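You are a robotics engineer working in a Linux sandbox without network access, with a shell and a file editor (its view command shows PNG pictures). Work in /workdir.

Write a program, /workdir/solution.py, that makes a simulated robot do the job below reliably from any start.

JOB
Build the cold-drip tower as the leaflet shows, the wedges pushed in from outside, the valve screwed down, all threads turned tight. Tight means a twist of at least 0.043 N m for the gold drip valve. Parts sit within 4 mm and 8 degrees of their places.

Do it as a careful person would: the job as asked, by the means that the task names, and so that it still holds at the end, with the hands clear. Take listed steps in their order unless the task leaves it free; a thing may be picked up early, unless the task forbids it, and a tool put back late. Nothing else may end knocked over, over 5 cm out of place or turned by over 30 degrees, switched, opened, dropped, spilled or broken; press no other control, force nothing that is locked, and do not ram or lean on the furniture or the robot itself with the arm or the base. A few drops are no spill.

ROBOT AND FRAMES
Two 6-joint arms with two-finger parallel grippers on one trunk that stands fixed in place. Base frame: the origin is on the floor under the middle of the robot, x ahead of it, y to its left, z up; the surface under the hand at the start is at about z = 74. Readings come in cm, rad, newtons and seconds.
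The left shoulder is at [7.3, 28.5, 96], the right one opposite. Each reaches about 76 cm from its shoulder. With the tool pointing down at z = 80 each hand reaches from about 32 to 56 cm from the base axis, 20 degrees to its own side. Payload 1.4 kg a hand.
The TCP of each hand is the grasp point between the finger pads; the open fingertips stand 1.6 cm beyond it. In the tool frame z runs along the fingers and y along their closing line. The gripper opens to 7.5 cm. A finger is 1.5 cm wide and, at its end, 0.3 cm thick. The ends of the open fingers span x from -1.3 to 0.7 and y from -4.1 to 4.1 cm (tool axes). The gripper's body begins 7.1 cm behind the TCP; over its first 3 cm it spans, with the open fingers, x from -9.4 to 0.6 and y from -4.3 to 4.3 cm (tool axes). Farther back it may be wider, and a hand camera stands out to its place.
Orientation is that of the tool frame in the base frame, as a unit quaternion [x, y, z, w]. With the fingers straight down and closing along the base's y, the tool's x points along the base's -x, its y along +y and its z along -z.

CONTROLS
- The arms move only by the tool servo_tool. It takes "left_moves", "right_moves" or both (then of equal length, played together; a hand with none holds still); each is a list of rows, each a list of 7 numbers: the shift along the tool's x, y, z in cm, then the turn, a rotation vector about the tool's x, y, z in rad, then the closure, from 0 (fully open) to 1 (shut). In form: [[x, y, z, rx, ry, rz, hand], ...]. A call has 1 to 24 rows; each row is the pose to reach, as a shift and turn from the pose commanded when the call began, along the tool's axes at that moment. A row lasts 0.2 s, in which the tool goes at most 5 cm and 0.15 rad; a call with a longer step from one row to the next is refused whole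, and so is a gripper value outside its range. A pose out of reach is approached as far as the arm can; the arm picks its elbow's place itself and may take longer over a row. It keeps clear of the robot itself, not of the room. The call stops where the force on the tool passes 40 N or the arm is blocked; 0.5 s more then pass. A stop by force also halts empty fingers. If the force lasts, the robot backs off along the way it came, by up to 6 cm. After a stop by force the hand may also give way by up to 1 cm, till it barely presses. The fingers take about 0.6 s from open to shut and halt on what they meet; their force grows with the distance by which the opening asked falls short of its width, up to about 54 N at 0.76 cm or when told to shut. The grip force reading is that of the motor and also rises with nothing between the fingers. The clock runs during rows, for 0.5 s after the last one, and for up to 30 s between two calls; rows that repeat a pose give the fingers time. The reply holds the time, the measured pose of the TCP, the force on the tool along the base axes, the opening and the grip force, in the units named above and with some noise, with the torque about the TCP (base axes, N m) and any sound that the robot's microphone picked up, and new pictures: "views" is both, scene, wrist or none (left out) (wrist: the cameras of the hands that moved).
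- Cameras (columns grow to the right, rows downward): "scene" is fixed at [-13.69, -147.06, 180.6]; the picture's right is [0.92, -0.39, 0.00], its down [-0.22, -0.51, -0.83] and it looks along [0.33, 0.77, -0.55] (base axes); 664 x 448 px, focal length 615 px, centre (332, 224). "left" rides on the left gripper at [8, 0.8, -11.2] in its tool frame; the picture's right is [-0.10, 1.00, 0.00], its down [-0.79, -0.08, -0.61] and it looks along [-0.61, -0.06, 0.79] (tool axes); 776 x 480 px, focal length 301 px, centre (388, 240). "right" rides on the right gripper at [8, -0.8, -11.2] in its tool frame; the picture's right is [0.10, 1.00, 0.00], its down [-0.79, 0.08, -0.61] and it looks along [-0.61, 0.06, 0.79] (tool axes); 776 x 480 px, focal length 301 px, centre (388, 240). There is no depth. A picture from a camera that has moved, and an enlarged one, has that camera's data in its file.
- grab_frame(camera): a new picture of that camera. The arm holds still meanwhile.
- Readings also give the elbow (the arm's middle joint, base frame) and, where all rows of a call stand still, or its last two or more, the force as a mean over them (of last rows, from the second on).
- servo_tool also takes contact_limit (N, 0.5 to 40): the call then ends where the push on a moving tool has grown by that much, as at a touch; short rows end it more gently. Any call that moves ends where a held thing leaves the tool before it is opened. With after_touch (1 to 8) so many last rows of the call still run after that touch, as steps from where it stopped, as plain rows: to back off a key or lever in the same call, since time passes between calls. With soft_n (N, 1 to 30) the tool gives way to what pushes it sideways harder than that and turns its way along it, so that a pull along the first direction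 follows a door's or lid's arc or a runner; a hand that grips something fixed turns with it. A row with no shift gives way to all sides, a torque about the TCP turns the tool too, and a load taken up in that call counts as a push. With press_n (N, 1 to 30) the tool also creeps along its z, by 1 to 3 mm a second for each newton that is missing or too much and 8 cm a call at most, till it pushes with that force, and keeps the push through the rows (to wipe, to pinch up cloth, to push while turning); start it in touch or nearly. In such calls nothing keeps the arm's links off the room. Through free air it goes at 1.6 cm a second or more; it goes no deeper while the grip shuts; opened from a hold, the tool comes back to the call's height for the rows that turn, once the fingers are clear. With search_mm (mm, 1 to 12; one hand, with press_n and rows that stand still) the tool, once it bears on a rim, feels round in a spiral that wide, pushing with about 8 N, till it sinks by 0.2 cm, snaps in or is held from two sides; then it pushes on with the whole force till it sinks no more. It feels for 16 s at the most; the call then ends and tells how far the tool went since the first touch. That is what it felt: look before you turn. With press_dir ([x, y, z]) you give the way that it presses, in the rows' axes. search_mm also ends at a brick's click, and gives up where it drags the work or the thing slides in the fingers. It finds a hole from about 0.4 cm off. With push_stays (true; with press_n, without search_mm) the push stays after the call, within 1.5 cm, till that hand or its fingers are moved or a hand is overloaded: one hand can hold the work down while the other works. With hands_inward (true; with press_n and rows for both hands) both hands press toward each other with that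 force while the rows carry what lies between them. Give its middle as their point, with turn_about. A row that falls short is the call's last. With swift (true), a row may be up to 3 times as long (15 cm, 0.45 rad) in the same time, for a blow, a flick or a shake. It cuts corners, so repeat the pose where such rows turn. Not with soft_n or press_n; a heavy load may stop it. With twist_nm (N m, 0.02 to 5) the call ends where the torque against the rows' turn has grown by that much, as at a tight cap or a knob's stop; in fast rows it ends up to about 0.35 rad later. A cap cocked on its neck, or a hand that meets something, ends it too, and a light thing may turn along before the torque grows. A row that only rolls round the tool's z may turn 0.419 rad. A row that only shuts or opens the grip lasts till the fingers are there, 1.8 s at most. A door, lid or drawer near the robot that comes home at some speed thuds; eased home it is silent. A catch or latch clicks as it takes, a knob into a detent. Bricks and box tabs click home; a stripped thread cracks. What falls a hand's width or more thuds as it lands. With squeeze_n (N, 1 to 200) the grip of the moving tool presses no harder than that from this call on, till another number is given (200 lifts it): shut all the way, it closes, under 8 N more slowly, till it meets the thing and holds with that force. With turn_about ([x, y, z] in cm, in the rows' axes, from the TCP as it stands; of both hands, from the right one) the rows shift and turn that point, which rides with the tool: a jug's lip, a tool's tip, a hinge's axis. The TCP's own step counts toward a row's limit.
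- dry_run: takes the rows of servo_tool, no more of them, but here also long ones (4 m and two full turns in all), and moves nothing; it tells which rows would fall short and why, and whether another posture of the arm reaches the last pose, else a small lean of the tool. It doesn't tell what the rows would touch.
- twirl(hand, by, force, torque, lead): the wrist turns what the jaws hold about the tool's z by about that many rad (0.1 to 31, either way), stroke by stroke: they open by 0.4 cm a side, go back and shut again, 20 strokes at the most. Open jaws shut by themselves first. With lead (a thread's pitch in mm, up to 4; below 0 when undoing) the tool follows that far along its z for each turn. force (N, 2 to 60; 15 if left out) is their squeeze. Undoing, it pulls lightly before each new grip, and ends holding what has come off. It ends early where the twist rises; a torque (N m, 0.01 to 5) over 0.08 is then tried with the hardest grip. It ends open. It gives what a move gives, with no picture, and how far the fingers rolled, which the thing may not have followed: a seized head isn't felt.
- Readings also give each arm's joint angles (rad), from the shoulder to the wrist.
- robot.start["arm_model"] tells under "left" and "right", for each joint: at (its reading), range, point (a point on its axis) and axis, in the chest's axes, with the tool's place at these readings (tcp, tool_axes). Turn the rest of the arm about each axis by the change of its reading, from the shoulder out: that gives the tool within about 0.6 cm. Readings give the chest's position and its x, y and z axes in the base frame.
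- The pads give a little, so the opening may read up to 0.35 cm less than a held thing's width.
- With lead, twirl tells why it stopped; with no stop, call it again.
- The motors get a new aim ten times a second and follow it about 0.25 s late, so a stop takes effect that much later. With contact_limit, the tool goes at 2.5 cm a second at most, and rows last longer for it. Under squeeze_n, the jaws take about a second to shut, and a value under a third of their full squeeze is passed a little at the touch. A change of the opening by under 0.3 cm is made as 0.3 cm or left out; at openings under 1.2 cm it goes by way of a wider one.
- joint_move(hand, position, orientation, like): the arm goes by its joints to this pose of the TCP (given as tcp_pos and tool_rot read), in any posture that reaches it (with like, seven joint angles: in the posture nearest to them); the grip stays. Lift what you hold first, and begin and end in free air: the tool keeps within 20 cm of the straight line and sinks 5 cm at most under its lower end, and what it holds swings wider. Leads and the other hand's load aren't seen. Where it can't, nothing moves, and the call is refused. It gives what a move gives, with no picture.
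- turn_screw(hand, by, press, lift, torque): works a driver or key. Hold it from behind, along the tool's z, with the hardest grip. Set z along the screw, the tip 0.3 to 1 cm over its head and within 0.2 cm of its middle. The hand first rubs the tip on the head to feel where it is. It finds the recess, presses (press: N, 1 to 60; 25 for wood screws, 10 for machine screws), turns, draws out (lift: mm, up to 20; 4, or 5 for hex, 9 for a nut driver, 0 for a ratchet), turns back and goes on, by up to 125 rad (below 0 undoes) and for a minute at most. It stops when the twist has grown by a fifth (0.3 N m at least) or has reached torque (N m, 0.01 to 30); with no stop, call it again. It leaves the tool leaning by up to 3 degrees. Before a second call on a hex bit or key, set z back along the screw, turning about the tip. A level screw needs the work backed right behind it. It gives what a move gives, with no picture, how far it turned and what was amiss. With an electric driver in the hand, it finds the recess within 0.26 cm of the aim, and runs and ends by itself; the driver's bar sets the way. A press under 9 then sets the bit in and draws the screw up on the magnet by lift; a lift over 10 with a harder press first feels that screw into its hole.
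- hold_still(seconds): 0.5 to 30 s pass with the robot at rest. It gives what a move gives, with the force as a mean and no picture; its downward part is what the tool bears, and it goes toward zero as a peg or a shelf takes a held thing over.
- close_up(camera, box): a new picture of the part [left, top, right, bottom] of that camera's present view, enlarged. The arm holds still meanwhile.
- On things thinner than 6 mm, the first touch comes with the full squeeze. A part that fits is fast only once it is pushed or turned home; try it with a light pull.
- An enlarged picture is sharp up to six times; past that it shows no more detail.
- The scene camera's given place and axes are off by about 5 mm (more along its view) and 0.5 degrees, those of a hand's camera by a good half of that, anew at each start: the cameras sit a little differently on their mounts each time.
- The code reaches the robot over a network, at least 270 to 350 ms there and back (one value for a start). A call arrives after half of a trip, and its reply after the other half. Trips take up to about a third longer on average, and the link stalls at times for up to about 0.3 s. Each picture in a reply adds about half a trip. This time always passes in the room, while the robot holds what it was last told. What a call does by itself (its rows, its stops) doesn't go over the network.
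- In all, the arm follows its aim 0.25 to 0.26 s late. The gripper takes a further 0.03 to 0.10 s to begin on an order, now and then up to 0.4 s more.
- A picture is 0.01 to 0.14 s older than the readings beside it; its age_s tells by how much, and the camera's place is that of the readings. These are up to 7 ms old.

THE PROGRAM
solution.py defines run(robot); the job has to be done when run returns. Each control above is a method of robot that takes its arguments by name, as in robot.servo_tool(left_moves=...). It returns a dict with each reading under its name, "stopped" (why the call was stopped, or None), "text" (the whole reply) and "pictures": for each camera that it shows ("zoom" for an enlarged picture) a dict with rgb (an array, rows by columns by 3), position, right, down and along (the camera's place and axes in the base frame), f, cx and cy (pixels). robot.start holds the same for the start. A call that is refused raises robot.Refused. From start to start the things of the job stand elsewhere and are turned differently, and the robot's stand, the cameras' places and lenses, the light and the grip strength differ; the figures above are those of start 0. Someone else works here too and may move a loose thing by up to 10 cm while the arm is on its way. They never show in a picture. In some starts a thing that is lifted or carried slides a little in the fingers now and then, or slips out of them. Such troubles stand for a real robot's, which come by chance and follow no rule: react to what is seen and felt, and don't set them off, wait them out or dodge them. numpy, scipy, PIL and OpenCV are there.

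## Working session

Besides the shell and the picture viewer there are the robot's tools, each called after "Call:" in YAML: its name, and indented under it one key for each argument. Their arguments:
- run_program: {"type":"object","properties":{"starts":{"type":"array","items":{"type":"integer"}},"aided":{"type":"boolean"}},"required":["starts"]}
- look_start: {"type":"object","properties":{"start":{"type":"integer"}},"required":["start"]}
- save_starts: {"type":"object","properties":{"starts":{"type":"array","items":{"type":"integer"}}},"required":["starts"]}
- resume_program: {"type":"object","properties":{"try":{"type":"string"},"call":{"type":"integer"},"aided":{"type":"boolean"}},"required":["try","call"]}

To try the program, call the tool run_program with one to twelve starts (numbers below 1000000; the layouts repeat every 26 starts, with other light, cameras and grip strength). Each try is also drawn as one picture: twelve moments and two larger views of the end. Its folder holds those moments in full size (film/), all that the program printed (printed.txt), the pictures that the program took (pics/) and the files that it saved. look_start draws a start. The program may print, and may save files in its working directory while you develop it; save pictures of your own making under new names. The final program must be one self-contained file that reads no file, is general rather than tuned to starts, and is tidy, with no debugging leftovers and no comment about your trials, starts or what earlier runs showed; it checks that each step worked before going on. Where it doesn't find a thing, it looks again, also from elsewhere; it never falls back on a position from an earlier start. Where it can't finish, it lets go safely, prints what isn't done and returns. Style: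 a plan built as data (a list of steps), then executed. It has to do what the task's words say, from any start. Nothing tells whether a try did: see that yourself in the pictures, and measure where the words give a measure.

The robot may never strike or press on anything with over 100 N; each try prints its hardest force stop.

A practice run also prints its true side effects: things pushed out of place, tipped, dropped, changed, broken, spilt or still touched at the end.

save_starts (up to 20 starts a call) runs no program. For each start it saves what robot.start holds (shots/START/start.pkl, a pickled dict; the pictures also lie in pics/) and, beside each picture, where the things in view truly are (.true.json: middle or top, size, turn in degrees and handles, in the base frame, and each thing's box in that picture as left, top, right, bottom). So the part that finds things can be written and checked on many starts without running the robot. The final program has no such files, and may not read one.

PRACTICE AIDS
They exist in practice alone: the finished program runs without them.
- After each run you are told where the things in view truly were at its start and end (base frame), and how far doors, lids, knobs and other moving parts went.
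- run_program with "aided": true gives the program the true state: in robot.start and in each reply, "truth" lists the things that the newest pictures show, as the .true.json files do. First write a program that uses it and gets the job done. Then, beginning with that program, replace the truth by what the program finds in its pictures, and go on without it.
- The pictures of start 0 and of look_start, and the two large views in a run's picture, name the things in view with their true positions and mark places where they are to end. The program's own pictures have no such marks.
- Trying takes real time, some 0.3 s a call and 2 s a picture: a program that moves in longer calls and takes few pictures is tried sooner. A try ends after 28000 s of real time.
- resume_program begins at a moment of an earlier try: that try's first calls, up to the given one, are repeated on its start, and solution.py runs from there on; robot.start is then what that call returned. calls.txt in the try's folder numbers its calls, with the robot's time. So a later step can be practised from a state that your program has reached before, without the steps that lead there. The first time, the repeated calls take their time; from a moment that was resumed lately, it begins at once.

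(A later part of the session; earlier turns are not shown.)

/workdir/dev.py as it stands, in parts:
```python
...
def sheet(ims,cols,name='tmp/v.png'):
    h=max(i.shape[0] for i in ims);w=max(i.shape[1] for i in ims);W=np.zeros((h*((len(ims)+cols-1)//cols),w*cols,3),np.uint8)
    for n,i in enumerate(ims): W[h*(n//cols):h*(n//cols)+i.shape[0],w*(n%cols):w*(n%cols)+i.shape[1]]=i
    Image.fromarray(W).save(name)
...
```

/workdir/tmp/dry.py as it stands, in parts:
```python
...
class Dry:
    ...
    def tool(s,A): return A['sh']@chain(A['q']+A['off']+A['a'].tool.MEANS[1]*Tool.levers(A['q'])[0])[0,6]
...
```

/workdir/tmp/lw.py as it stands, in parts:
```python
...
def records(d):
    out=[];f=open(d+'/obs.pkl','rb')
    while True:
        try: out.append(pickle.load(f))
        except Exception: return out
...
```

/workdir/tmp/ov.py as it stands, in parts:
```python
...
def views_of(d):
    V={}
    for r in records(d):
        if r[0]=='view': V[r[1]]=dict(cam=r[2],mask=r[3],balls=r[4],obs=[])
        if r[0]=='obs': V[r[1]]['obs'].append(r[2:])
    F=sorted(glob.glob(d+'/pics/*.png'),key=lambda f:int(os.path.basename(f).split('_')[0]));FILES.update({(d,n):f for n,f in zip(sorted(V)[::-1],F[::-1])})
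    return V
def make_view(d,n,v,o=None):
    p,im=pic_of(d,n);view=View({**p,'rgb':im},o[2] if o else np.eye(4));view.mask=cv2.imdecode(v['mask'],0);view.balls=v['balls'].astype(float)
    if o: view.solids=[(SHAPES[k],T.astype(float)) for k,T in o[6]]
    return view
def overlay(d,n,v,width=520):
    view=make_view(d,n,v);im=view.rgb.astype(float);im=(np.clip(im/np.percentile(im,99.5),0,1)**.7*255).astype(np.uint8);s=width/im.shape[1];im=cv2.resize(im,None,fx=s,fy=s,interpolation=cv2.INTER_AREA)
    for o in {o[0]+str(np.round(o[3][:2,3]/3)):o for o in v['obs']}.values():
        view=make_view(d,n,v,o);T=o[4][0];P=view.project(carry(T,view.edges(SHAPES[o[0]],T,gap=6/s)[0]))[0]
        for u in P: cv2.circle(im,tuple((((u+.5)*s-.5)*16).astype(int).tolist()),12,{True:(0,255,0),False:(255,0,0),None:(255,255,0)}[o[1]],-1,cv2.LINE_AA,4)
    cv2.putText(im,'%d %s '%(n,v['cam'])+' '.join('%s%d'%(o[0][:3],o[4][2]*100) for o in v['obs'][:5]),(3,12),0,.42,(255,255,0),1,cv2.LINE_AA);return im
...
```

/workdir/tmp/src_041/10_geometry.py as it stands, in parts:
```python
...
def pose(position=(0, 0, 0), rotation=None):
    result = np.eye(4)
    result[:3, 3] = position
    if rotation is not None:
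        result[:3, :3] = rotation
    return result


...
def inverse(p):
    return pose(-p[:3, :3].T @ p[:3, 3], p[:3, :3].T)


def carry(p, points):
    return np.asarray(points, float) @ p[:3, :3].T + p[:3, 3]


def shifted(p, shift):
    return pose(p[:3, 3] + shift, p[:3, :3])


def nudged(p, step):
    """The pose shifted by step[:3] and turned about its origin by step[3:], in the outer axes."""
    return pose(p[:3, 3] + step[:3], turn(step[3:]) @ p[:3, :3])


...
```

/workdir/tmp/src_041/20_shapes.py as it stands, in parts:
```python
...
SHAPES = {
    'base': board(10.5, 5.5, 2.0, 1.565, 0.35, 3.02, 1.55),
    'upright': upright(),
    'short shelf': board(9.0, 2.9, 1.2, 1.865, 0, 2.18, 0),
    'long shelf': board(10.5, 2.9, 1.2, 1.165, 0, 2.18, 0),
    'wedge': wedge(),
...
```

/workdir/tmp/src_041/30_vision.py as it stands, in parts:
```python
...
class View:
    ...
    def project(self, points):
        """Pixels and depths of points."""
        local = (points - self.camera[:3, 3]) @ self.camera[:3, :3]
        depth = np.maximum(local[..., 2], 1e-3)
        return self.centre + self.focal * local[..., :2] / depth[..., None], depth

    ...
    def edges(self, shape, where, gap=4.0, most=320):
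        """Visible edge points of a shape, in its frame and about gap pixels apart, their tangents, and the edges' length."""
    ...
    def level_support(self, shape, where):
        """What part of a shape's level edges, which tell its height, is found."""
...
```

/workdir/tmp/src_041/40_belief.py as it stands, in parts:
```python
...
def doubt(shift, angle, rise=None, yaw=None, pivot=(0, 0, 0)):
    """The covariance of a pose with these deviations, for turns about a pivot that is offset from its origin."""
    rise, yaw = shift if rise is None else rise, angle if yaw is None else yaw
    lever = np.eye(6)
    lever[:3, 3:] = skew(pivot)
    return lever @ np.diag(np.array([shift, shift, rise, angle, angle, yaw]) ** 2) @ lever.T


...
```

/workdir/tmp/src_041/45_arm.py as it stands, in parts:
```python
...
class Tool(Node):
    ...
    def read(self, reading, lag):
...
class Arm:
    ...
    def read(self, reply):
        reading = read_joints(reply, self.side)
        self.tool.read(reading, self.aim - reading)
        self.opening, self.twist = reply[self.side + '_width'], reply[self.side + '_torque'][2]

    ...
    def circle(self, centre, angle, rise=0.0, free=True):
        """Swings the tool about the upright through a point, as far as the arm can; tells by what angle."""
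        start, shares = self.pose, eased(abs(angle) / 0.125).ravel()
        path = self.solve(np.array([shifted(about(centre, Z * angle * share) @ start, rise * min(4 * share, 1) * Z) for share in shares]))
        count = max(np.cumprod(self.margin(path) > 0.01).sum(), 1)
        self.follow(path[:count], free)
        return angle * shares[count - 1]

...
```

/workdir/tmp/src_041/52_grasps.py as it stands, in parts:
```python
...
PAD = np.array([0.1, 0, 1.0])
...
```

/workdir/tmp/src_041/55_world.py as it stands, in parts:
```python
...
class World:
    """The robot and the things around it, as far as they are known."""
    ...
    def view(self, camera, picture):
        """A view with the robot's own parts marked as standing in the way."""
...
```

```bash
cd /workdir && cat src/52_grasps.py src/72_dragging.py
```

```text
# ---------------------------------------------------------------- ways to hold the parts, and their seats

Grasp = namedtuple('Grasp', 'tool width cost spare rough', defaults=(1.5, False))
Grasp.__doc__ = """The tool's pose in a part's frame, the part's width there, a penalty, and how much wider the fingers open.
A rough grasp may turn the part, and only serves to bring it to a better spot."""
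PAD = np.array([0.1, 0, 1.0])
TILTS, BACK_TILTS = (-15, 0, 10, 20, 30, 38, 45, 50), (-42, -28)
STANDOFF, HOVER, KNOB_OPENING = 5.0, 1.2, 5.0


def pinch(point, heading, tilt, width, cost=0.0):
    axes = tool_axes(heading * DEG, tilt * DEG)
    return Grasp(pose(point - axes @ PAD, axes), width, cost)


def pinches(lowest, width, tilts=BACK_TILTS + TILTS, x=0.0, headings=(0,), cost=0.0):
    """Grasps whose fingertips come down to a height on the part; those that show it from aside are preferred."""
    return [pinch((x, 0, lowest + 0.6 * np.cos(tilt * DEG) + 0.55 * np.sin(abs(tilt) * DEG)), heading, tilt, width,
                  cost + abs(tilt - 25) / 100) for tilt in tilts for heading in headings]


def slot_pinches(lowest, width, tilts, x, cost=0.0):
    """Grasps along a board with one fingertip in a slot."""
    return [grasp._replace(spare=0.8) for grasp in pinches(lowest, width, tilts, x, (90, -90), cost)]


GRASPS = {
    'base': slot_pinches(0.7, 2.63, TILTS[1:7], x=9.19),
    'upright': [pinch((0, 0, height), 90, tilt, 1.2, tilt / 100)
                for height, tilt in ((19.5, 10), (19, 25), (17.5, 40), (16, 55), (14, 70), (13, 85))],
    'short shelf': pinches(0.25, 5.8, (0, 4, 8), x=-4.5) + pinches(0.25, 5.8, (20, 35, 45), x=-3.0)
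    + pinches(0.3, 5.8, (47, 50), x=-8.3, cost=0.5) + slot_pinches(0.35, 4.42, (10, 22, 35), x=4.32, cost=2.0),
    'long shelf': pinches(0.25, 5.8, TILTS[:7]) + pinches(0.25, 5.8, TILTS[1:7], x=-3.5, cost=0.3)
    + slot_pinches(0.45, 4.42, (22,), x=4.32, cost=3.0),
    'wedge': pinches(0.3, 1.6, x=-1.0) + pinches(0.7, 1.6, TILTS[1:7], x=-1.4, headings=(180,), cost=0.6)
    + pinches(1.0, 2.0, TILTS[1:7], x=-1.0, headings=(90, -90), cost=3.0)
    + [grasp._replace(rough=True) for grasp in pinches(0.9, 2.05, (-42, -28, -14, 0, 20, 38, 50), -1.0, range(0, 360, 20), 5.0)],
    'dish': pinches(0.62, 5.8),
    'carafe': pinches(2.3, 5.0),
    'collar': pinches(0.7, 4.8),
    'brewing glass': pinches(3.4, 5.6, TILTS + (60,)),
    'basket': pinches(3.9, 5.6, TILTS + (60,)),
    'spreader': pinches(0.65, 1.56),
    'blue glass': pinches(4.2, 5.6, TILTS + (60,)),
    'lid': pinches(0.8, 5.6),
    'valve': [pinch(KNOB * Z, 0, tilt, 2.6) for tilt in (60, 72, 84, 96, 108, 120, 130, -45, -60, -75, -90)],
}
CLAMPS = pinches(0.95, 3.2, TILTS[1:] + (60,), x=-0.4, headings=(90, -90))
TALL = ('upright', 'carafe', 'brewing glass', 'blue glass')
SQUEEZES = {'base': 60, 'upright': 35, 'short shelf': 45, 'long shelf': 45}

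UPRIGHTS = ('first upright', 'second upright')
Seat = namedtuple('Seat', 'name kind on local gates way short', defaults=(Z, 0.0))
Seat.__doc__ = """A part's place: its pose in the frames of the parts it sits on, and the way out of it.  Each gate is a
distance along that way where the fit gets narrower, with the error that may be left there; short is where it is let go."""


def seat_pose(seat, poses, out=0.0):
    """The pose of a part some way out of its seat; poses maps the names of the parts in place to their poses."""
    local = seat.local @ pose(out * seat.way)
    if seat.on == UPRIGHTS:
        a, b = (carry(poses[name], local[:3, 3]) for name in UPRIGHTS)
        return pose((a + b) / 2, turn(Z * np.arctan2(b[1] - a[1], b[0] - a[0])))
    if len(seat.on) == 2:
        shelf, post = (poses[name] for name in seat.on)
        local = shifted(local, carry(inverse(shelf) @ post, (UPPER_SHOULDER + 1.6) * Z) * (1, 1, 0))
    return poses[seat.on[0]] @ local if seat.on else local


def on_table(kind, x, y, yaw):
    where = resting(kind, x, y, yaw)
    where[2, 3] = TABLE if kind != 'valve' else where[2, 3]
    return Seat('the table', kind, (), where, ((0.3, 0.4),), where[2, :3])


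def turns_of(kind):
    """The turns about its own axis that leave a part as it was."""
    count = 24 if SHAPES[kind].round else KINDS[kind].turns
    return np.array([flat_pose(0, 0, 2 * np.pi * i / count, 0) for i in range(count)])


def opening_for(grasp, letting_go=False):
    return min(grasp.width + (0.8 if letting_go else grasp.spare), FULL_OPENING)


def backed(tools, distance):
    return tools @ pose(-distance * Z)


def blinded(arm, tools):
    """Whether the robot's deck hides the goal from a hand's camera on its way to these tool poses."""
    goals = tools[..., :3, 3]
    rays = (backed(tools, 10.0) @ arm.camera.local)[..., :3, 3] - goals
    share = (DECK.high[2] - goals[..., 2]) / np.maximum(rays[..., 2], 0.1)
    return (share > 0) & (share < 1) & (goals[..., 0] + share * rays[..., 0] < DECK.high[0] + 0.8)


def strain_of(arm, tools, room, margin):
    """What tool poses cost for little room, little margin in the joints, a blocked view and likeness to poses that went wrong."""
    snags = sum(np.exp(-(((tools - snag)[..., :3, :] * (2, 2, 2, 0.15)) ** 2).sum((-1, -2))) for snag in arm.snags)
    return 6 * np.exp(-np.maximum(room, -1) / 0.35) + 4 * np.exp(-np.maximum(margin, -0.2) / 0.06) + 3 * snags + 12 * blinded(arm, tools)


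def grasp_costs(arm, kind, grasps, stations, things, letting_go=False, exact=False):
    """What each grasp and turn costs for a part that passes some poses and is taken or left at the first of them.

    things maps obstacles to their poses."""
    tools = np.array(stations) @ (turns_of(kind) @ np.array([grasp.tool for grasp in grasps])[:, None])[:, :, None]
    joints = arm.solve(np.concatenate([tools, backed(tools[:, :, :1], STANDOFF / 2), backed(tools[:, :, :1], STANDOFF)], 2))
    margin, room = arm.margin(joints).min(2), np.full(tools.shape[:2], -1.0)
    for i, grasp in enumerate(grasps):
        possible = margin[i] > -0.05
        if possible.any() and not (exact and grasp.rough):
            space = Space(arm, things, opening_for(grasp, letting_go))
            room[i, possible] = space.clearance(joints[i, possible], 2.5, wary=True).reshape(possible.sum(), -1).min(1)
    return strain_of(arm, tools[:, :, 0], room, margin) + [[grasp.cost / 2] for grasp in grasps]


def taking_costs(arm, thing, where, things):
    return grasp_costs(arm, thing.kind, GRASPS[thing.kind], [where, shifted(where, 3 * Z)], things)


def giving_costs(arm, seat, poses, things, grasps=None):
    stations = [seat_pose(seat, poses, out) for out in np.linspace(seat.short, seat.gates[0][0] + 0.5, 3)]
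    stations.append(shifted(stations[-1], HOVER * Z))
    return grasp_costs(arm, seat.kind, grasps or GRASPS[seat.kind], stations, things, letting_go=True, exact=bool(seat.on))


def clamping_costs(arm, wedge, things):
    return grasp_costs(arm, 'wedge', CLAMPS, [wedge], things)[:, 0]


def best_stroke(arms, valve, things):
    """The cost, the arm, the grasp and the angle of the best way to turn the knob of a valve at a pose."""
    options, step = [], 10
    for arm, tilt in itertools.product(arms, (10, 20, 30, 40, 50, 60)):
        grasps = pinches(7.45, 2.6, [tilt], headings=range(0, -480, -step))
        tools = valve @ np.array([grasp.tool for grasp in grasps])
        joints = arm.solve(np.array([tools, pose(0.8 * Z) @ tools, backed(tools, 3.0)]))
        margin = arm.margin(joints).min(0)
        fine = margin > 0.1
        if fine.any():
            fine[fine] = Space(arm, things, KNOB_OPENING).clearance(joints[0, fine]) > 1.5
        for first in range(360 // step):
            span = max(np.cumprod(fine[first:first + 13]).sum() - 1, 0) * step
            options.append((240 / (span + 10) + tilt / 60 - min(margin[first], 0.4), arm, grasps[first], span * DEG))
    return min(options, key=lambda option: option[0])


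Move = namedtuple('Move', 'cost arm grasp turn')
TOO_COSTLY = 7.0


def best_move(arms, kind, taking, giving):
    """The best arm, grasp and turn to take a part with, from each arm's costs at the two ends."""
    totals = np.array([a.min(1) + b.min(1) for a, b in zip(taking, giving)])
    side, grasp = np.unravel_index(totals.argmin(), totals.shape)
    return Move(totals.min(), arms[side], GRASPS[kind][grasp], turns_of(kind)[taking[side][grasp].argmin()])


SEATS = {seat.name: seat for seat in (
    Seat('first upright', 'upright', ('base',), pose((-SLOT_AT, 0, 0.4)), ((1.6, 0.07),)),
    Seat('second upright', 'upright', ('base',), pose((SLOT_AT, 0, 0.4)), ((1.6, 0.07),)),
    Seat('dish', 'dish', ('base',), pose(1.55 * Z), ((0.45, 0.09),)),
    Seat('carafe', 'carafe', ('dish',), pose(0.4 * Z), ((1.1, 0.12),)),
    Seat('collar', 'collar', ('carafe',), pose(5.4 * Z), ((0.8, 0.07),)),
    Seat('short shelf', 'short shelf', UPRIGHTS, pose(LOWER_SHOULDER * Z), ((12.6, 0.09), (9.5, 0.1))),
    Seat('brewing glass', 'brewing glass', ('short shelf',), pose(-1.4 * Z), ((2.6, 0.15),)),
    Seat('basket', 'basket', ('brewing glass',), pose(1.46 * Z), ((3.84, 0.25), (1.04, 0.12))),
    Seat('spreader', 'spreader', ('basket',), pose(4.05 * Z), ((0.65, 0.12),)),
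    Seat('long shelf', 'long shelf', UPRIGHTS, pose(UPPER_SHOULDER * Z), ((3.1, 0.09),)),
    Seat('first wedge', 'wedge', ('long shelf', 'first upright'), flat_pose(-0.6, 0, 0, 1.28), ((2.4, 0.07),), -X, 1.0),
    Seat('second wedge', 'wedge', ('long shelf', 'second upright'), flat_pose(0.6, 0, np.pi, 1.28), ((2.4, 0.07),), -X, 1.0),
    Seat('blue glass', 'blue glass', ('long shelf',), pose(-1.4 * Z), ((2.6, 0.15),)),
    Seat('lid', 'lid', ('blue glass',), pose(6.78 * Z), ((0.72, 0.06),)),
    Seat('valve', 'valve', ('lid',), pose(-5.18 * Z), ((6.95, 0.1),), Z, 0.25),
)}


# ---------------------------------------------------------------- drawing in what cannot be taken

OUT_OF_REACH = 10.0
TIP = both_fingers([(0.65, 0.276, 1.6), (-0.42, 0.276, 1.6)], 0.0)
Rake = namedtuple('Rake', 'point setbacks push')
Rake.__doc__ = "A point of a part, how far behind it a corner of the shut fingers may be set, and the push that keeps it in a hollow."
RAKES = {'lid': Rake((0, 0, 1.9), (0.1,), 5.0), 'collar': Rake((0, 0, 2.05), (0.0,), 3.0), 'dish': Rake((0, 0, 1.65), (0.0,), 4.0),
         'wedge': Rake((-0.8, 0, 0.45), (1.6, 2.0, 2.5, 3.0), 0.0), 'spreader': Rake((0, 0, 0.75), (1.3, 1.8, 2.3), 0.0)}


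def least_taking_cost(world, thing, where, things):
    return min(taking_costs(arm, thing, where, things).min() for arm in world.arms)


@lru_cache
def corner_down():
    """Tool poses whose lowest point, a square corner of the shut fingers, is at the origin."""
    heading, tilt, roll = np.random.default_rng(2).uniform(-np.pi, np.pi, (3, 24000))
    angles = np.column_stack([heading, (165 - 57 * np.abs(np.sin(tilt))) * DEG, 80 * np.sin(roll) * DEG])
    tools = np.tile(np.eye(4), (len(angles), 1, 1))
    tools[:, :3, :3] = Rotation.from_euler('ZYZ', angles).as_matrix()
    corners = TIP @ tools[:, :3, :3].swapaxes(1, 2)
    tools[:, :3, 3] = -corners[range(len(angles)), corners[..., 2].argmin(1)]
    return tools


def free_shifts(world, thing):
    """Straight ways along the table that are free for a thing."""
    things, start = obstacles(world, thing), thing.pose
    least = min(room_at(thing.shape, start, things) - 0.1, 1.0)
    for angle in np.arange(24) * 15 * DEG:
        for distance in np.arange(1, 11):
            shift = distance * turn(Z * angle) @ X
            if room_at(thing.shape, shifted(start, shift), things) < least or not world.within(thing.corners + shift, 1.0):
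                break
            if distance in (4, 7, 10):
                yield shift


def raking_poses(arm, thing, things, start, way):
    """Tool poses with which an arm can draw a corner of its fingers along a way from a start, and the strain of each."""
    tools = pose(start) @ corner_down()
    tools = tools[arm.margin(arm.solve(tools)) > 0][:1200]
    joints = arm.solve(np.stack([tools, backed(tools, STANDOFF), pose(way / 2) @ tools, pose(way) @ tools], 1))
    margin, room = arm.margin(joints).min(1), np.full(len(tools), -1.0)
    usable = margin > 0
    if usable.any():
        usable[usable] = Space(arm, {thing: thing.pose}, 0.0).clearance(joints[usable, 0]) > 0.4
    if usable.any():
        room[usable] = Space(arm, things, 0.0).clearance(joints[usable], 2.5, wary=True).reshape(usable.sum(), -1).min(1)
    return tools, strain_of(arm, tools, room, margin)


def plan_drag(world, thing, most_strain):
    """The arm, the tool's pose and the shift of the best way to drag a thing toward where it can be taken, if there is one."""
    things, rake, best = obstacles(world, thing), RAKES[thing.kind], (9 * TOO_COSTLY,)
    shifts = [(least_taking_cost(world, thing, shifted(thing.pose, 0.7 * shift), {}) + np.linalg.norm(shift) / 10
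               + least_taking_cost(world, thing, shifted(thing.pose, shift), things), shift) for shift in free_shifts(world, thing)]
    for (cost, shift), setback, arm in itertools.product(sorted(shifts, key=lambda option: option[0]), rake.setbacks, world.arms):
        if cost + 2 * setback < best[0]:
            way = shift + unit(shift) * max(setback - 1, 0)
            tools, strains = raking_poses(arm, thing, things, carry(thing.pose, rake.point) - setback * unit(shift), way)
            options = [(cost + strain + 2 * (setback + tool[2, 2]), arm, tool, way) for tool, strain in zip(tools, strains) if strain < most_strain]
            best = min([best] + options, key=lambda option: option[0])
    return best[1:]


def find_along(world, camera, thing, way):
    """Finds a thing that may have stayed behind anywhere on its way to its believed place."""
    view = world.picture(camera, np.vstack([thing.surroundings(), thing.surroundings() - way]))
    spread = resting_doubt(thing.kind, thing.pose, 1.2, 0.5)
    fits = [world.fit(view, thing.shape, start, spread, thing)[0]
            for share in np.linspace(0, 1, 5) for start in readings(thing.kind, shifted(thing.pose, -share * way))]
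    found = max(fits, key=lambda fit: fit.support * fit.share).pose
    thing.local = resting(thing.kind, *carry(found, thing.shape.middle)[:2], yaw_of(found))
    thing.loosen(spread / 4)
    sight(world, camera, thing)


def drag(thing, arm, tool, shift):
    """Sets the shut fingers' end into a hollow of a thing, or behind it, and pulls it along the table."""
    reach_for(arm, thing, Grasp(inverse(thing.pose) @ tool, 0.0, 0.0), 0.0)
    start = arm.pose
    try:
        arm.bear_down(RAKES[thing.kind].push)
        arm.glide(shifted(arm.pose, shift), 2.0, free=False)
    finally:
        arm.bear_down(0.0)
    way = difference(arm.pose, start)[:3] * (1, 1, 0)
    thing.local = shifted(thing.local, way)
    arm.glide(shifted(arm.pose, 3 * Z), 3.0, free=False)
    back_away(arm, least=7)
    arm.grip(FULL_OPENING)
    find_along(arm.world, arm.camera, thing, way)


def draw_in(world, thing, things, most_strain=1.5 * TOO_COSTLY):
    """Drags a low part until a hand can take it from among some things; tells whether it was dragged."""
    drags = 0
    while drags < 4 and thing.kind in RAKES and least_taking_cost(world, thing, thing.pose, things) > OUT_OF_REACH / (2 if drags else 1):
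        way = plan_drag(world, thing, most_strain)
        if not way:
            break
        drag(thing, *way)
        drags += 1
    return drags > 0
```

```bash
cd /workdir && cat tmp/q27.py; echo ------; cat tmp/q28.py; echo -----; cat tmp/q44.py; echo ----; cat tmp/lw.py; echo ----; cat exp/h.py
```

```text
"""in-hand slide search on the first picture after each pick"""
exec(open('/workdir/tmp/ov.py').read().split("if __name__")[0])
import re,collections,time
class W: things=[]
def fit(view,sh,where,cov):
    view.source=type('S',(),{'pose':view.camera});return World.fit(W,view,sh,where,cov)[0]
def level_support(view,sh,where):
    points,tangents,_=view.edges(sh,where,gap=2.0,most=2000)
    keep=np.abs(tangents@where[2,:3])<0.5
    if keep.sum()<6: return 0
    pixels,normal,_=view.normals(sh,where,points[keep],tangents[keep])
    return (view.steps(pixels,normal,1,1).max(1)>max(1.0,3*view.grain)).mean()
def one(run):
    out=[]
    d='/workdir/runs/038_start'+run;V=views_of(d);C={r[1]:r for r in records(d) if r[0]=='call'}
    for l in open(d+'/log.txt'):
        m=re.search(r'PICK (.*) (left|right) cost',l)
        if m: kind,side=m[1],m[2]
        if '   held [' not in l: continue
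        n=int(l[:4]);o=V[n]['obs'][0];view=make_view(d,n,V[n],o);sh=SHAPES[kind];tool=C[max(k for k in C if k<n)][6][side=='right'];pad=carry(tool,PAD)
        top=min(carry(o[3],sh.corners)[:,2].max()-pad[2]+1.0,3.6)
        for up in (0,1.2,3.0):
            if up>top: continue
            where=shifted(o[3],up*Z)
            F=[fit(view,sh,shifted(where,-sl*Z),doubt(0.15,0.02,rise=0.3,pivot=pad-where[:3,3])) for sl in np.arange(0,top,0.5)]
            out.append((run,n,kind,up,[(f.support,level_support(view,sh,f.pose),np.linalg.norm(carry(f.pose@inverse(where),pad)-pad),np.linalg.norm(carry(f.pose@inverse(o[3]),pad)-pad),f.length) for f in F]))
    return out
from multiprocessing import Pool
R=sum(Pool(2).map(one,sys.argv[1:]),[]);pickle.dump(R,open('/workdir/tmp/q27.pkl','wb'))
------
import pickle,numpy as np,collections
R=pickle.load(open('/workdir/tmp/q27.pkl','rb'))
for wl,bonus in ((0,0),(0,0.03),(0,.06),(0.4,0),(0.4,0.05)):
    fa=[];miss=collections.Counter();tot=collections.Counter()
    for run,n,kind,up,F in R:
        F=np.array(F);b=F[(F[:,0]+wl*F[:,1]+bonus*(F[:,2]<0.6)).argmax()]
        if up==0:
            if b[2]>0.6: fa.append((run,n,kind,round(b[2],1),int(F[0,0]*100),int(b[0]*100)))
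        else:
            tot[kind]+=1;miss[kind]+=b[3]>0.6
    print(wl,bonus,'alarms',fa,'miss',{k:'%d/%d'%(miss[k],tot[k]) for k in tot if miss[k]})
-----
__name__='x';exec(open('/workdir/tmp/ov.py').read())
d='/workdir/runs/040_start63';V=views_of(d)
C={r[1]:r for r in records(d) if r[0]=='call'}
for n in (948,953,981,1012,1039,1040):
  if n not in V: continue
  O=[o for o in V[n]['obs'] if o[0]=='long shelf']
  if not O: continue
  o=O[0];view=make_view(d,n,V[n],o);T=o[3];S=SHAPES['long shelf']
  tool=C[max(k for k in C if k<=n)][6][0];pad=carry(tool,PAD)
  prior=np.linalg.inv(doubt(0.25,0.03,pivot=pad-T[:3,3]))
  out=[]
  for a in np.linspace(-.3,.3,13):
    st=about(pad,a*tool[:3,1])@T
    f=search(view,S,st,prior,1.0)
    out.append('%.2f:%d/%.2f'%(a,f.support*100,difference(f.pose,T)[3:]@tool[:3,1]))
  print(n,V[n]['cam'],'was %d'%(o[4][2]*100),*out)
----
exec(open('/workdir/tmp/fake.py').read())
exec(open('/workdir/exp/h.py').read().split("def note")[0])
def records(d):
    out=[];f=open(d+'/obs.pkl','rb')
    while True:
        try: out.append(pickle.load(f))
        except Exception: return out
def truth_of(n): return [(NAMES[t['name']],np.array(t['centre']),t) for t in layout(n%26) if t['name'] in NAMES]
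----


# ---- development harness
import pickle,os,time,glob,io,traceback
class _P(pickle.Pickler):
    def persistent_id(s,o):
        if isinstance(o,type) and globals().get(o.__name__) is o: return ('c',o.__name__)
        if isinstance(o,Shape):
            for k,v in SHAPES.items():
                if v is o: return ('s',k)
        if o is _S.get('robot'): return ('r','')
class _U(pickle.Unpickler):
    def persistent_load(s,p): return globals()[p[1]] if p[0]=='c' else SHAPES[p[1]] if p[0]=='s' else _S.get('robot')
_S={'robot':object(),'n':0,'t':0.0,'truth':{}}
def load_world(f):
    w=_U(open(f,'rb')).load()
    for a in w.arms:
        a.__dict__.pop('friction',None)
        if not hasattr(a,'drag'): a.drag=Arm.DRAG.copy()
        a.push=0.0;a.snags=[]
        for k,v in dict(gripped=a.opening,taken_at=None,slipped=False).items(): a.__dict__.setdefault(k,v)
        t=a.tool
        if len(t.errors)<len(Tool.MEANS):
            k=t.part.stop;C=np.insert(np.insert(w.belief.covariance,[k]*6,0,0),[k]*6,0,1);C[k:k+6,k:k+6]=np.diag(Tool.DEVIATIONS[4]**2);w.belief.covariance=C
            for n in w.belief.nodes: n.part=slice(n.part.start+6*(n.part.start>=k),n.part.stop+6*(n.part.stop>=k))
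            t.errors=np.vstack([t.errors,np.zeros(6)]);t.causes=np.vstack([t.causes,np.ones(6)])
    w.random=np.random.default_rng(0)
    for t in w.things:
        t.__dict__.setdefault('certain',True);t.__dict__.setdefault('credit',1.0);t.__dict__.setdefault('slot',next((SEATS[k].local for k in UPRIGHTS if getattr(w,"placed",{}).get(k) is t),None))
    if getattr(w,'area',None) is None and len(w.things)>8: w.area=np.percentile(np.vstack([carry(t.pose,t.shape.hull)[:,:2] for t in w.things if t.kind!='leaflet']),(0,100),axis=0)
    return w
def note(*a):
    if 'log' in _S: print('%4d %6.1f'%(_S['n'],_S['t']),*[np.round(x,2) if isinstance(x,(np.ndarray,float)) else x for x in a],file=_S['log'],flush=True)
def snapshot(world,tag):
    world.call('hold_still',seconds=0.5);_P(open('w_%04d_%s_%.1f.pkl'%(_S['n'],tag.replace(' ','-'),_S['t']),'wb')).dump(world);note('SNAP',tag,'cpu %.0f'%time.process_time())
def _wrap(owner,name):
    def deco(f):
        old=globals()[name] if owner is None else getattr(owner,name);new=lambda *a,**k:f(old,*a,**k)
        if owner is None: globals()[name]=new
        else: setattr(owner,name,new)
    return deco
@_wrap(World,'call')
def _(old,w,control,**k):
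    _S['n']+=1;r=old(w,control,**k);_S['t']=r.get('time',_S['t']);_S['reply']=r if 'left_force' in r else _S.get('reply')
    if 'obs' in _S and 'left_force' in r: pickle.dump(('call',_S['n'],control,{x:y for x,y in k.items() if 'moves' not in x},{x:y for x,y in r.items() if x not in('pictures','text','truth')},[a.aim for a in w.arms],[a.pose for a in w.arms]),_S['obs'])
    if r.get('stopped') or r.get('sound'): note('!!',control,r.get('stopped'),r.get('sound'))
    if r.get('truth') and r.get('pictures'): _S['T']=r['truth']['things'] if isinstance(r['truth'],dict) and 'things' in r['truth'] else r['truth']
    if 'obs' in _S and r.get('truth') and r.get('pictures'): pickle.dump(('truth',_S['n'],r['truth']),_S['obs'])
    return r
@_wrap(World,'view')
def _(old,w,camera,picture):
    v=old(w,camera,picture);v.n=_S['n']
    if 'obs' in _S: pickle.dump(('view',v.n,camera.name,cv2.imencode('.png',v.mask)[1],v.balls.astype(np.float32)),_S['obs'])
    return v
@_wrap(World,'fit')
def _(old,w,view,shape,where,cov,ignored=None):
    r=old(w,view,shape,where,cov,ignored);_S['fit']=r[0];_S['cov']=cov;return r
@_wrap(World,'observe')
def _(old,w,view,thing,*a,**k):
    b=thing.pose;cam=view.source.pose;sol=[(t.kind,t.pose.astype(np.float32)) for t in w.things if t is not thing];r=old(w,view,thing,*a,**k);f=_S['fit']
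    if 'obs' in _S: pickle.dump(('obs',view.n,thing.kind,None if r is None else bool(r>=a[1]),cam,b,tuple(f),_S['cov'],sol),_S['obs']);_S['obs'].flush()
    return r
@_wrap(Trouble,'__init__')
def _(old,e,*a):
    old(e,*a);note('TROUBLE',*a)
@_wrap(None,'carry_out')
def _(old,w,step):
    def act(*a):
        try: step.action(*a)
        except Trouble: raise
        except Exception: note('ERROR',traceback.format_exc()[-900:]);raise
    note('STEP',step.name);r=old(w,step._replace(action=act))
    w.dev_done=getattr(w,'dev_done',[])+[step.name]*bool(r);snapshot(w,step.name);return r
def run(robot,_run=run,_World=World):
    global PLAN
    _S.update(robot=robot,log=open('log.txt','w'),obs=open('obs.pkl','wb'),t=robot.start['time']);np.set_printoptions(suppress=True,linewidth=200)
    if 'ONLY' in globals(): PLAN=[s for i,s in enumerate(PLAN) if i in ONLY]
    if robot.start['time']>0:
        F=glob.glob(os.getcwd()+'/../*_start%s/w_*.pkl'%os.getcwd().split('_start')[1].split('_')[0]);F=[f for f in F if abs(float(f[:-4].split('_')[-1])-robot.start['time'])<0.3 and ('FROM' not in globals() or FROM in f)]
        f=sorted(F)[-1];w=load_world(f);_S['n']=int(os.path.basename(f)[2:6]);note('RESUME',f)
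        for a in w.arms: a.read(robot.start)
        PLAN=[s for s in PLAN if s.name not in w.dev_done]
        World.__new__=lambda cls,*a:w;World.__init__=lambda *a:None
    try: _run(robot)
    except Exception:
        note(traceback.format_exc());print("EXC")
@_wrap(None,'steer')
def _(old,arm,frame,goal,look,tol,tries,free=True):
    def look2():
        look();e=difference(goal(),frame.pose);r=_S.get('reply') or {}
        note('  steer',arm.side[0],getattr(frame,'kind','tool'),'z%.2f'%(frame.pose[2,3]-74),np.round(e[:3]*10,1),np.round(e[3:]*1000).astype(int),'x%.1f'%np.abs(tol@e).max(),'F',r.get(arm.side+'_force'),'w',arm.opening,_S.pop('seen',''))
    return old(arm,frame,goal,look2,tol,tries,free)
@_wrap(World,'observe')
def _(old,w,view,thing,*a,**k):
    r=old(w,view,thing,*a,**k);_S['seen']=(_S.get('seen','')+' %s:%s%s'%(view.source.name[0],thing.kind[:3],'-' if r is None else '%d%s'%(_S['fit'].support*100,'' if r>=a[1] else '!')))[-70:];return r
@_wrap(None,'pick')
def _(old,thing,move):
    note('PICK',thing.kind,move.arm.side,'cost',move.cost,'tilt %.0f'%(np.arccos(-move.grasp.tool[2,2])/DEG),thing.middle);old(thing,move);note('  held',difference(thing.local,inverse(move.grasp.tool))*[10,10,10,1e3,1e3,1e3],'w',move.arm.opening)
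@_wrap(Seating,'approach')
def _(old,s):
    note('PLACE',s.seat.name);old(s);note('  cams',[c.pose[:3,3].round().tolist() for c in s.cameras])
@_wrap(Seating,'check')
def _(old,s,short):
    try: old(s,short)
    finally: note('  check',np.round(difference(s.goal(0),s.thing.pose)*[10,10,10,1e3,1e3,1e3],1),_S.pop('seen','')[-30:])
@_wrap(Seating,'drop_through')
def _(old,s,gate,*a):
    r=old(s,gate,*a);note('  DROP',s.seat.kind,r,'gate',gate,'out',s.out(),np.round(difference(s.goal(s.out()),s.thing.pose)[:2]*10,1),_S.pop('seen','')[-40:]);return r
@_wrap(Arm,'circle')
def _(old,a,c,angle,*b,**k):
    p=a.pose;angle=old(a,c,angle,*b,**k);r=_S['reply'];w=a.world;e=difference(a.pose,about(c,Z*angle)@p)
    T={t['name'].split()[-1]:(t['yaw'],t['centre'][2]) for t in _S.get('T',[]) if t['name'] in('gold drip valve','tall blue water glass','round walnut lid')}
    note('  circle %.0f'%(angle/DEG),(e[:3]*10).round(1),(e[3:]*1000).round(),'F',r[a.side+'_force'],r[a.side+'_torque'],'w',a.opening,'out %.3f'%((inverse(w.placed['lid'].pose)@w.placed['valve'].pose)[2,3]+5.18),T if angle<0 else '');return angle
@_wrap(None,'drag')
def _(old,thing,arm,tool,shift):
    note('DRAG',thing.kind,arm.side,thing.middle,'tool z',tool[:3,2],'shift',shift);old(thing,arm,tool,shift);note('  dragged to',thing.middle,yaw_of(thing.pose)/DEG)
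@_wrap(World,'search_with')
def _(old,w,camera):
    old(w,camera);note('  searched',camera.name,camera.pose[:3,3].round(),'missing',w.missing(),'unsure',[(t.kind,t.middle[:2].round().tolist()) for t in w.things if not t.certain] if len(w.missing())<7 else '')
```

```bash
cd /workdir && grep -h "SLIDE\|slide" runs/039_*/log.txt runs/040_*/log.txt runs/041_*/log.txt | head -5; for d in runs/039_* runs/040_* runs/041_*; do grep -H "slid" $d/log.txt | cut -c1-150; done | head -60
```

```text
(no output)
```

```bash
cd /workdir && cat tmp/ov.py | head -50; for d in runs/039_* runs/040_* runs/041_*; do grep -A14 "PICK upright" $d/log.txt | grep -E "PICK upr|held" | awk -v d=${d#runs/} '{printf "%s %s\n", d, $0}' | cut -c1-120 | grep held; done | head -80
```

```text
"""ov.py RUN n1 n2 ... : overlays of the fits made on the pictures of these calls (green seen, red not, yellow out of sight)"""
exec(open('/workdir/tmp/lw.py').read())
FILES={}
def pic_of(d,n):
    F=FILES[d,n];return json.load(open(F[:-3]+'json')),np.array(Image.open(F).convert('RGB'))
def views_of(d):
    V={}
    for r in records(d):
        if r[0]=='view': V[r[1]]=dict(cam=r[2],mask=r[3],balls=r[4],obs=[])
        if r[0]=='obs': V[r[1]]['obs'].append(r[2:])
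    F=sorted(glob.glob(d+'/pics/*.png'),key=lambda f:int(os.path.basename(f).split('_')[0]));FILES.update({(d,n):f for n,f in zip(sorted(V)[::-1],F[::-1])})
    return V
def make_view(d,n,v,o=None):
    p,im=pic_of(d,n);view=View({**p,'rgb':im},o[2] if o else np.eye(4));view.mask=cv2.imdecode(v['mask'],0);view.balls=v['balls'].astype(float)
    if o: view.solids=[(SHAPES[k],T.astype(float)) for k,T in o[6]]
    return view
def overlay(d,n,v,width=520):
    view=make_view(d,n,v);im=view.rgb.astype(float);im=(np.clip(im/np.percentile(im,99.5),0,1)**.7*255).astype(np.uint8);s=width/im.shape[1];im=cv2.resize(im,None,fx=s,fy=s,interpolation=cv2.INTER_AREA)
    for o in {o[0]+str(np.round(o[3][:2,3]/3)):o for o in v['obs']}.values():
        view=make_view(d,n,v,o);T=o[4][0];P=view.project(carry(T,view.edges(SHAPES[o[0]],T,gap=6/s)[0]))[0]
        for u in P: cv2.circle(im,tuple((((u+.5)*s-.5)*16).astype(int).tolist()),12,{True:(0,255,0),False:(255,0,0),None:(255,255,0)}[o[1]],-1,cv2.LINE_AA,4)
    cv2.putText(im,'%d %s '%(n,v['cam'])+' '.join('%s%d'%(o[0][:3],o[4][2]*100) for o in v['obs'][:5]),(3,12),0,.42,(255,255,0),1,cv2.LINE_AA);return im
if __name__=='__main__':
    d=glob.glob('/workdir/runs/*'+sys.argv[1])[0];V=views_of(d);N=[min(V,key=lambda k:abs(k-int(n))) for n in sys.argv[2:]]
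    sheet([overlay(d,n,V[n],776 if len(N)<3 else 600 if len(N)<5 else 480) for n in N],2 if len(N)<5 else 3)
039_start29  317  492.7   held [ -4.4    0.58  -0.03  -3.87 -13.2    1.2 ] w 1.15
039_start29  579  825.2   held [ 2.39 -0.37 -0.19  1.9   4.67 -0.87] w 1.15
039_start30  204  349.3   held [ 1.65 -1.39 -0.34  6.3   6.22 -3.68] w 1.15
039_start30  256  432.8   held [-1.09 -0.03  0.84 -0.1  -2.68  0.47] w 1.15
039_start35  202  369.5   held [-0.58  1.11 -0.58 -5.12  0.95  0.2 ] w 1.16
039_start35  254  459.2   held [ 0.5   0.25 -0.01 -0.77  3.68  1.42] w 1.16
039_start36  326  511.8   held [ 0.25  1.02  0.52 -4.48  3.53  3.9 ] w 1.14
039_start36  378  595.9   held [-0.32 -0.2  -1.03  0.92  4.73 -0.25] w 1.14
039_start40  242  398.5   held [-1.22 -0.03  0.7  -0.34 -3.56 -1.69] w 1.15
039_start40  298  490.6   held [ 0.19  0.32  1.42 -7.66 -3.16 -8.49] w 1.15
039_start41  165  286.9   held [-0.34  0.84  1.22 -3.35 -1.98  3.12] w 1.15
039_start41  213  376.3   held [0.16 0.2  0.78 0.58 2.06 2.38] w 1.15
039_start42  480  700.4   held [ 1.1   1.03 -0.01 -4.19  2.88  3.74] w 1.16
039_start42  748 1070.0   held [ 2.85  0.96 -1.08 -2.89  6.95  2.14] w 1.16
039_start43  259  376.3   held [ 1.95  1.04 -0.03 -6.55  7.83  1.43] w 1.16
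039_start43  313  462.9   held [-0.22 -1.08  2.56  4.71 -9.88 -3.22] w 1.16
039_start44  273  436.5   held [ 1.88  0.23 -1.04 -4.55  6.99 -1.67] w 1.14
039_start44  327  519.4   held [ 1.94 -0.38 -0.42  1.46  5.55  0.4 ] w 1.14
039_start45  269  394.0   held [-0.37 -0.1   1.12  0.41 -1.27  0.48] w 1.16
039_start45  318  476.1   held [ 1.47 -1.42  0.44  4.74  3.36 -6.22] w 1.16
040_start29  313  462.9   held [ 0.17  0.21  1.46 -0.76 -1.1   0.78] w 1.15
040_start29  369  552.4   held [ 0.64  0.09 -0.03 -1.96  3.05 -1.2 ] w 1.15
040_start35  206  343.5   held [-0.13  0.21 -0.1   1.23  2.37  4.63] w 1.16
040_start35  261  434.5   held [ 1.05  0.34  0.65 -2.1   6.03 -1.62] w 1.16
040_start43  289  399.4   held [ 1.53 -0.46 -0.7   2.84 10.   -0.53] w 1.16
040_start43  356  500.1   held [-2.18 -0.78  0.51  3.63 -2.53 -1.89] w 1.16
040_start52  301  488.6   held [-0.93  0.2   0.34 -3.25 -4.68 -3.02] w 1.16
040_start52  375  595.9   held [ 0.88  1.05  0.31 -8.09 -2.29 -1.62] w 1.16
040_start53  214  306.1   held [-1.02 -0.94 -0.1   8.55 -4.43  2.36] w 1.16
040_start53  265  391.9   held [-0.15  0.2  -0.07 -1.81  2.12  0.17] w 1.16
040_start54  193  311.1   held [-2.15 -0.61  0.46  2.01 -5.66 -2.8 ] w 1.15
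040_start54  249  400.4   held [-1.24  0.84  0.61 -3.51 -3.78  3.37] w 1.15
040_start55  341  479.1   held [ 0.62 -0.23 -0.91  2.28  4.54  0.72] w 1.16
040_start55  412  587.1   held [ 1.11 -0.41 -0.39  3.26  4.51  0.56] w 1.16
040_start57  285  457.6   held [ 0.58  0.18  0.65 -0.02 -0.26  2.3 ] w 1.15
040_start57  335  543.6   held [ 0.3  -0.52  1.65  1.42  0.01 -2.26] w 1.15
040_start58  234  337.8   held [ 2.43 -0.31 -0.84  1.42  7.22 -1.57] w 1.15
040_start58  293  421.2   held [ 0.18 -0.37 -0.37  4.59  0.78  1.08] w 1.15
040_start60  208  361.2   held [ 1.53 -0.16 -0.71  2.59  5.1   1.5 ] w 1.15
040_start60  256  437.7   held [-0.07 -0.45 -0.19  1.09  3.69 -2.52] w 1.15
040_start61  239  350.9   held [ 0.26  0.06 -1.34  2.33 -0.24  5.18] w 1.15
040_start61  292  436.9   held [ 1.28  0.75 -1.05 -3.53  3.54  0.81] w 1.15
040_start63  311  426.5   held [ 6.31  0.27 10.43 -0.43 -7.07  0.89] w 1.15
040_start63  368  509.4   held [ 1.2   0.76 -0.05 -3.31  3.66  0.8 ] w 1.15
041_start21  271  394.1   held [ 0.57 -0.39  0.93  2.91  0.45  0.3 ] w 1.15
041_start21  318  477.5   held [ 0.69  0.14  0.67 -0.32  5.31 -0.93] w 1.15
041_start22  318  537.4   held [24.32 -1.58 15.26  1.63  6.58 -6.59] w 1.16
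041_start22  437  756.0   held [ -3.56  -0.3    0.25 -10.46  -5.17 -12.11] w 1.16
041_start23  565  819.2   held [21.94  0.08 23.74  1.45 19.92  2.45] w 1.18
041_start24  493  717.7   held [ 1.57  0.18 -2.01  0.97  7.16  4.68] w 1.14
041_start24  546  794.4   held [ 2.    1.02 -0.19 -6.31  6.12 -1.76] w 1.14
041_start25  274  469.4   held [ 0.61 -0.92  1.29  7.55 -2.48 -1.24] w 1.15
041_start25  324  560.1   held [-0.01 -0.56 -0.76 -1.26 -0.29 -4.67] w 1.15
041_start35  207  354.3   held [-1.47 -1.06 -0.6   6.   -1.88 -0.58] w 1.16
041_start35  266  458.8   held [ 1.67  0.43 -0.45 -1.21  7.91  2.56] w 1.16
041_start54  276  416.0   held [ 1.58 -0.34 -0.36  0.82  3.32 -1.81] w 1.15
041_start54  348  524.4   held [ 0.5  -0.67 -0.16  2.53  4.97 -2.68] w 1.15
041_start61  246  368.3   held [-1.1   1.05 -0.7  -5.89  2.65 -0.62] w 1.15
041_start61  295  445.7   held [ 1.34  0.73 -0.14 -3.22  2.01  1.56] w 1.15
041_start63  245  368.2   held [ 1.61  0.14  0.42 -1.42  1.25 -2.91] w 1.15
041_start63  312  464.7   held [-0.85  0.96 -0.65 -5.26  2.84 -0.25] w 1.15
```

```bash
cd /workdir && cat > tmp/q45.py <<'EOF'
"""slide search on upright/tall parts: prints support per slide"""
__name__='x';exec(open('/workdir/tmp/ov.py').read())
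import re
class W: things=[]
def fit(view,sh,where,cov):
    view.source=type('S',(),{'pose':view.camera});return World.fit(W,view,sh,where,cov)[0]
ims=[]
for run,n in (('041_start22',318),('041_start23',565),('040_start63',311),('041_start21',271)):
    d='/workdir/runs/'+run;V=views_of(d);C={r[1]:r for r in records(d) if r[0]=='call'}
    side=V[n]['cam'];o=V[n]['obs'][0];view=make_view(d,n,V[n],o);sh=SHAPES['upright'];tool=C[max(k for k in C if k<n)][6][side=='right'];pad=carry(tool,PAD)
    line=[l for l in open(d+'/log.txt') if l.startswith('%4d'%n) and 'held' in l][0];e=np.array(line.split('[')[1].split(']')[0].split(),float)/[10,10,10,1e3,1e3,1e3]
    where=tool@nudged(inverse(tool)@o[3],-e)
    out=[]
    for sl in np.arange(0,3.6,0.5):
        f=fit(view,sh,shifted(where,-sl*Z),doubt(0.15,0.02,rise=0.3,pivot=pad-where[:3,3]))
        out.append('%.1f:%d/%d/%.0f/%.1f'%(sl,f.support*100,100*view.level_support(sh,f.pose),f.length,np.linalg.norm(carry(f.pose@inverse(where),pad)-pad)))
    print(run,n,*out)
    im=overlay(d,n,V[n],776)
    P=view.project(carry(where,view.edges(sh,where,gap=6)[0]))[0]
    for u in P: cv2.circle(im,tuple(u.astype(int).tolist()),1,(0,128,255),-1)
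    ims.append(im)
sheet(ims,2)
EOF
python3 tmp/q45.py; grep -n "def level_support" -A10 src/30_vision.py
```

```text
041_start22 318 0.0:58/60/26/0.1 0.5:58/64/24/0.4 1.0:62/76/24/1.0 1.5:64/71/25/1.3 2.0:80/76/21/1.8 2.5:87/93/22/2.5 3.0:90/94/22/2.9 3.5:84/71/22/3.3
041_start23 565 0.0:84/75/22/0.2 0.5:87/83/22/0.5 1.0:87/77/22/1.0 1.5:88/72/23/1.6 2.0:93/62/23/2.3 2.5:94/100/23/2.8 3.0:97/100/24/3.0 3.5:96/100/24/3.1
040_start63 311 0.0:93/92/23/0.1 0.5:96/95/23/0.4 1.0:98/100/23/1.1 1.5:98/100/23/1.2 2.0:91/65/24/1.9 2.5:86/77/25/2.5 3.0:84/60/25/2.9 3.5:84/75/24/3.4
041_start21 271 0.0:99/100/30/0.1 0.5:95/97/31/0.3 1.0:92/80/32/1.0 1.5:87/48/32/1.5 2.0:84/47/33/1.9 2.5:82/76/32/2.5 3.0:78/68/32/3.1 3.5:76/64/33/3.4
112:    def level_support(self, shape, where):
113-        """What part of a shape's level edges, which tell its height, is found."""
114-        points, tangents, _ = self.edges(shape, where, gap=2.0, most=2000)
115-        level = np.abs(tangents @ where[2, :3]) < 0.5
116-        if level.sum() < 6:
117-            return 0.0
118-        pixels, normal, _ = self.normals(shape, where, points[level], tangents[level])
119-        return (self.steps(pixels, normal, 1, 1).max(1) > max(1.0, 3 * self.grain)).mean()
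120-
121-
122-def nearest_edges(steps, spread):
```

View /workdir/tmp/v.png

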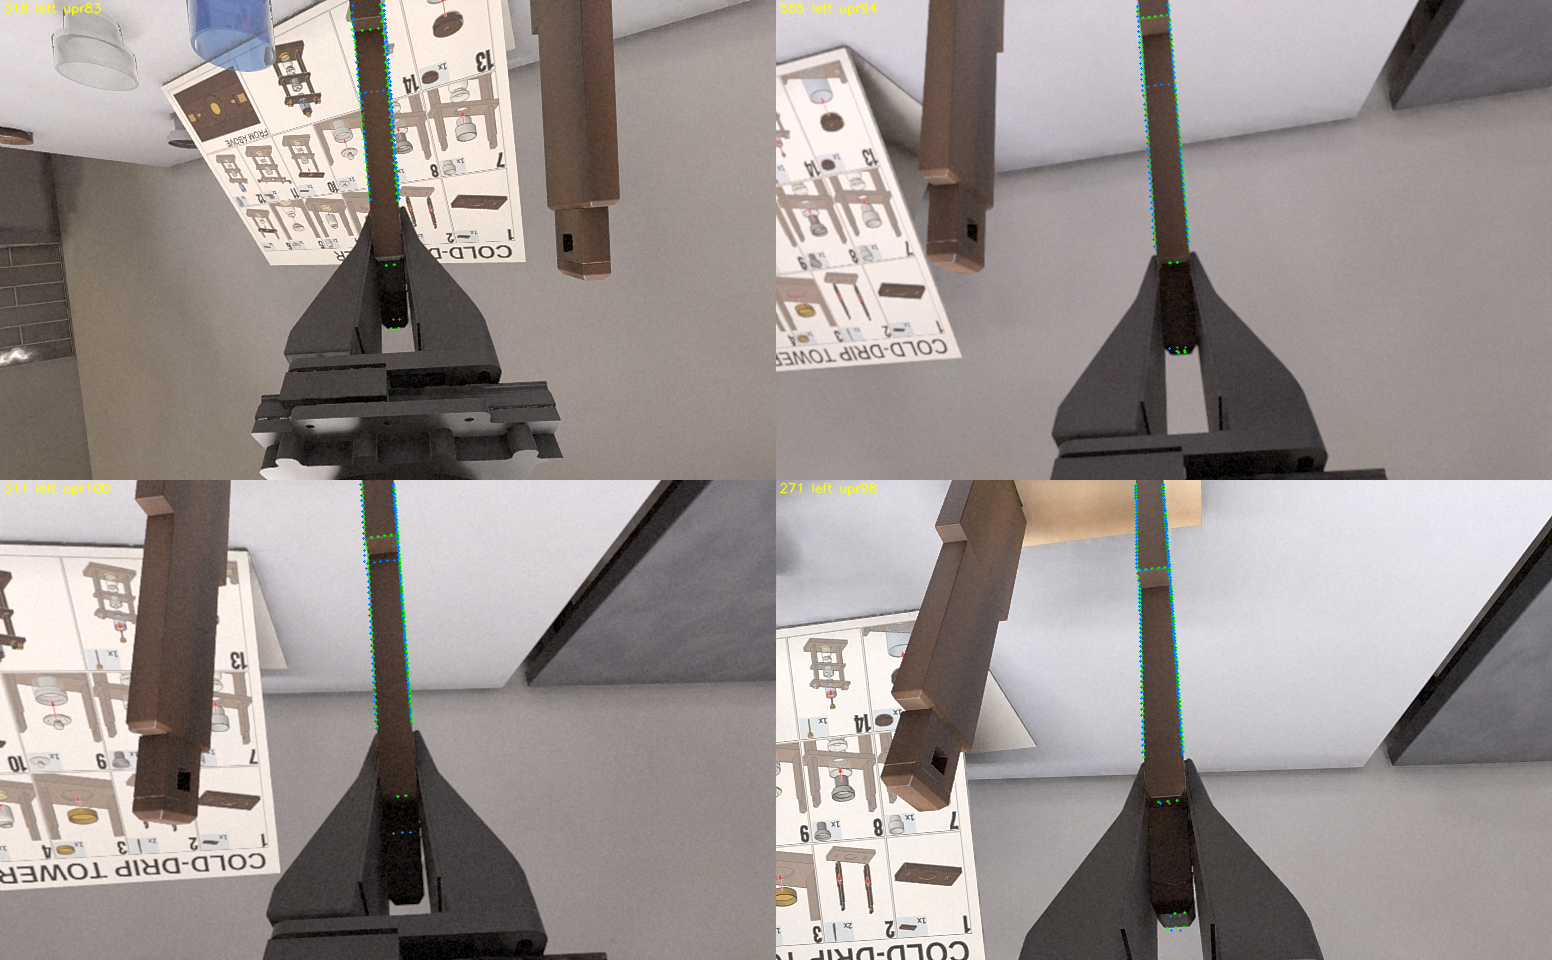

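```bash
cd /workdir && cat > tmp/q46.py <<'EOF'
"""held pose of the upright over time"""
__name__='x';exec(open('/workdir/tmp/ov.py').read())
for run,n0,n1 in (('041_start22',318,350),('041_start23',565,600)):
    d='/workdir/runs/'+run;V=views_of(d);C={r[1]:r for r in records(d) if r[0]=='call'}
    for n in sorted(V):
        if n0<=n<=n1:
            tool=C[max(k for k in C if k<n)][6][0]
            O=[o for o in V[n]['obs'] if o[0]=='upright' and np.linalg.norm(o[3][:2,3]-tool[:2,3])<4]
            if O: o=O[0];print(run[-2:],n,V[n]['cam'],'pad height %.2f'%carry(inverse(o[3])@tool,PAD)[2],[int(o[4][2]*100) for o in O],'w',C[max(k for k in C if k<n)][4]['left_width'])
EOF
python3 tmp/q46.py
```

```text
22 318 left pad height 19.34 [83] w 1.16
22 322 left pad height 22.30 [81] w 1.16
22 327 left pad height 22.31 [95] w 1.16
22 330 left pad height 22.31 [96] w 1.16
22 331 right pad height 22.31 [45, 29] w 1.16
22 333 left pad height 22.37 [95] w 1.16
22 334 right pad height 22.37 [19, 23] w 1.16
22 336 left pad height 22.29 [95] w 1.16
22 337 right pad height 22.29 [40, 42] w 1.16
22 339 left pad height 22.32 [95] w 1.16
22 340 right pad height 22.32 [44, 37] w 1.16
22 342 left pad height 22.39 [95] w 1.16
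22 343 right pad height 22.39 [34, 39] w 1.16
22 345 left pad height 22.34 [97] w 1.16
22 346 right pad height 22.34 [45, 47] w 1.16
22 348 left pad height 22.37 [95] w 1.16
22 349 right pad height 22.37 [47, 45] w 1.16
23 565 left pad height 20.80 [94] w 1.18
23 571 left pad height 20.69 [87] w 1.18
23 587 scene pad height 20.78 [0] w 1.18
```

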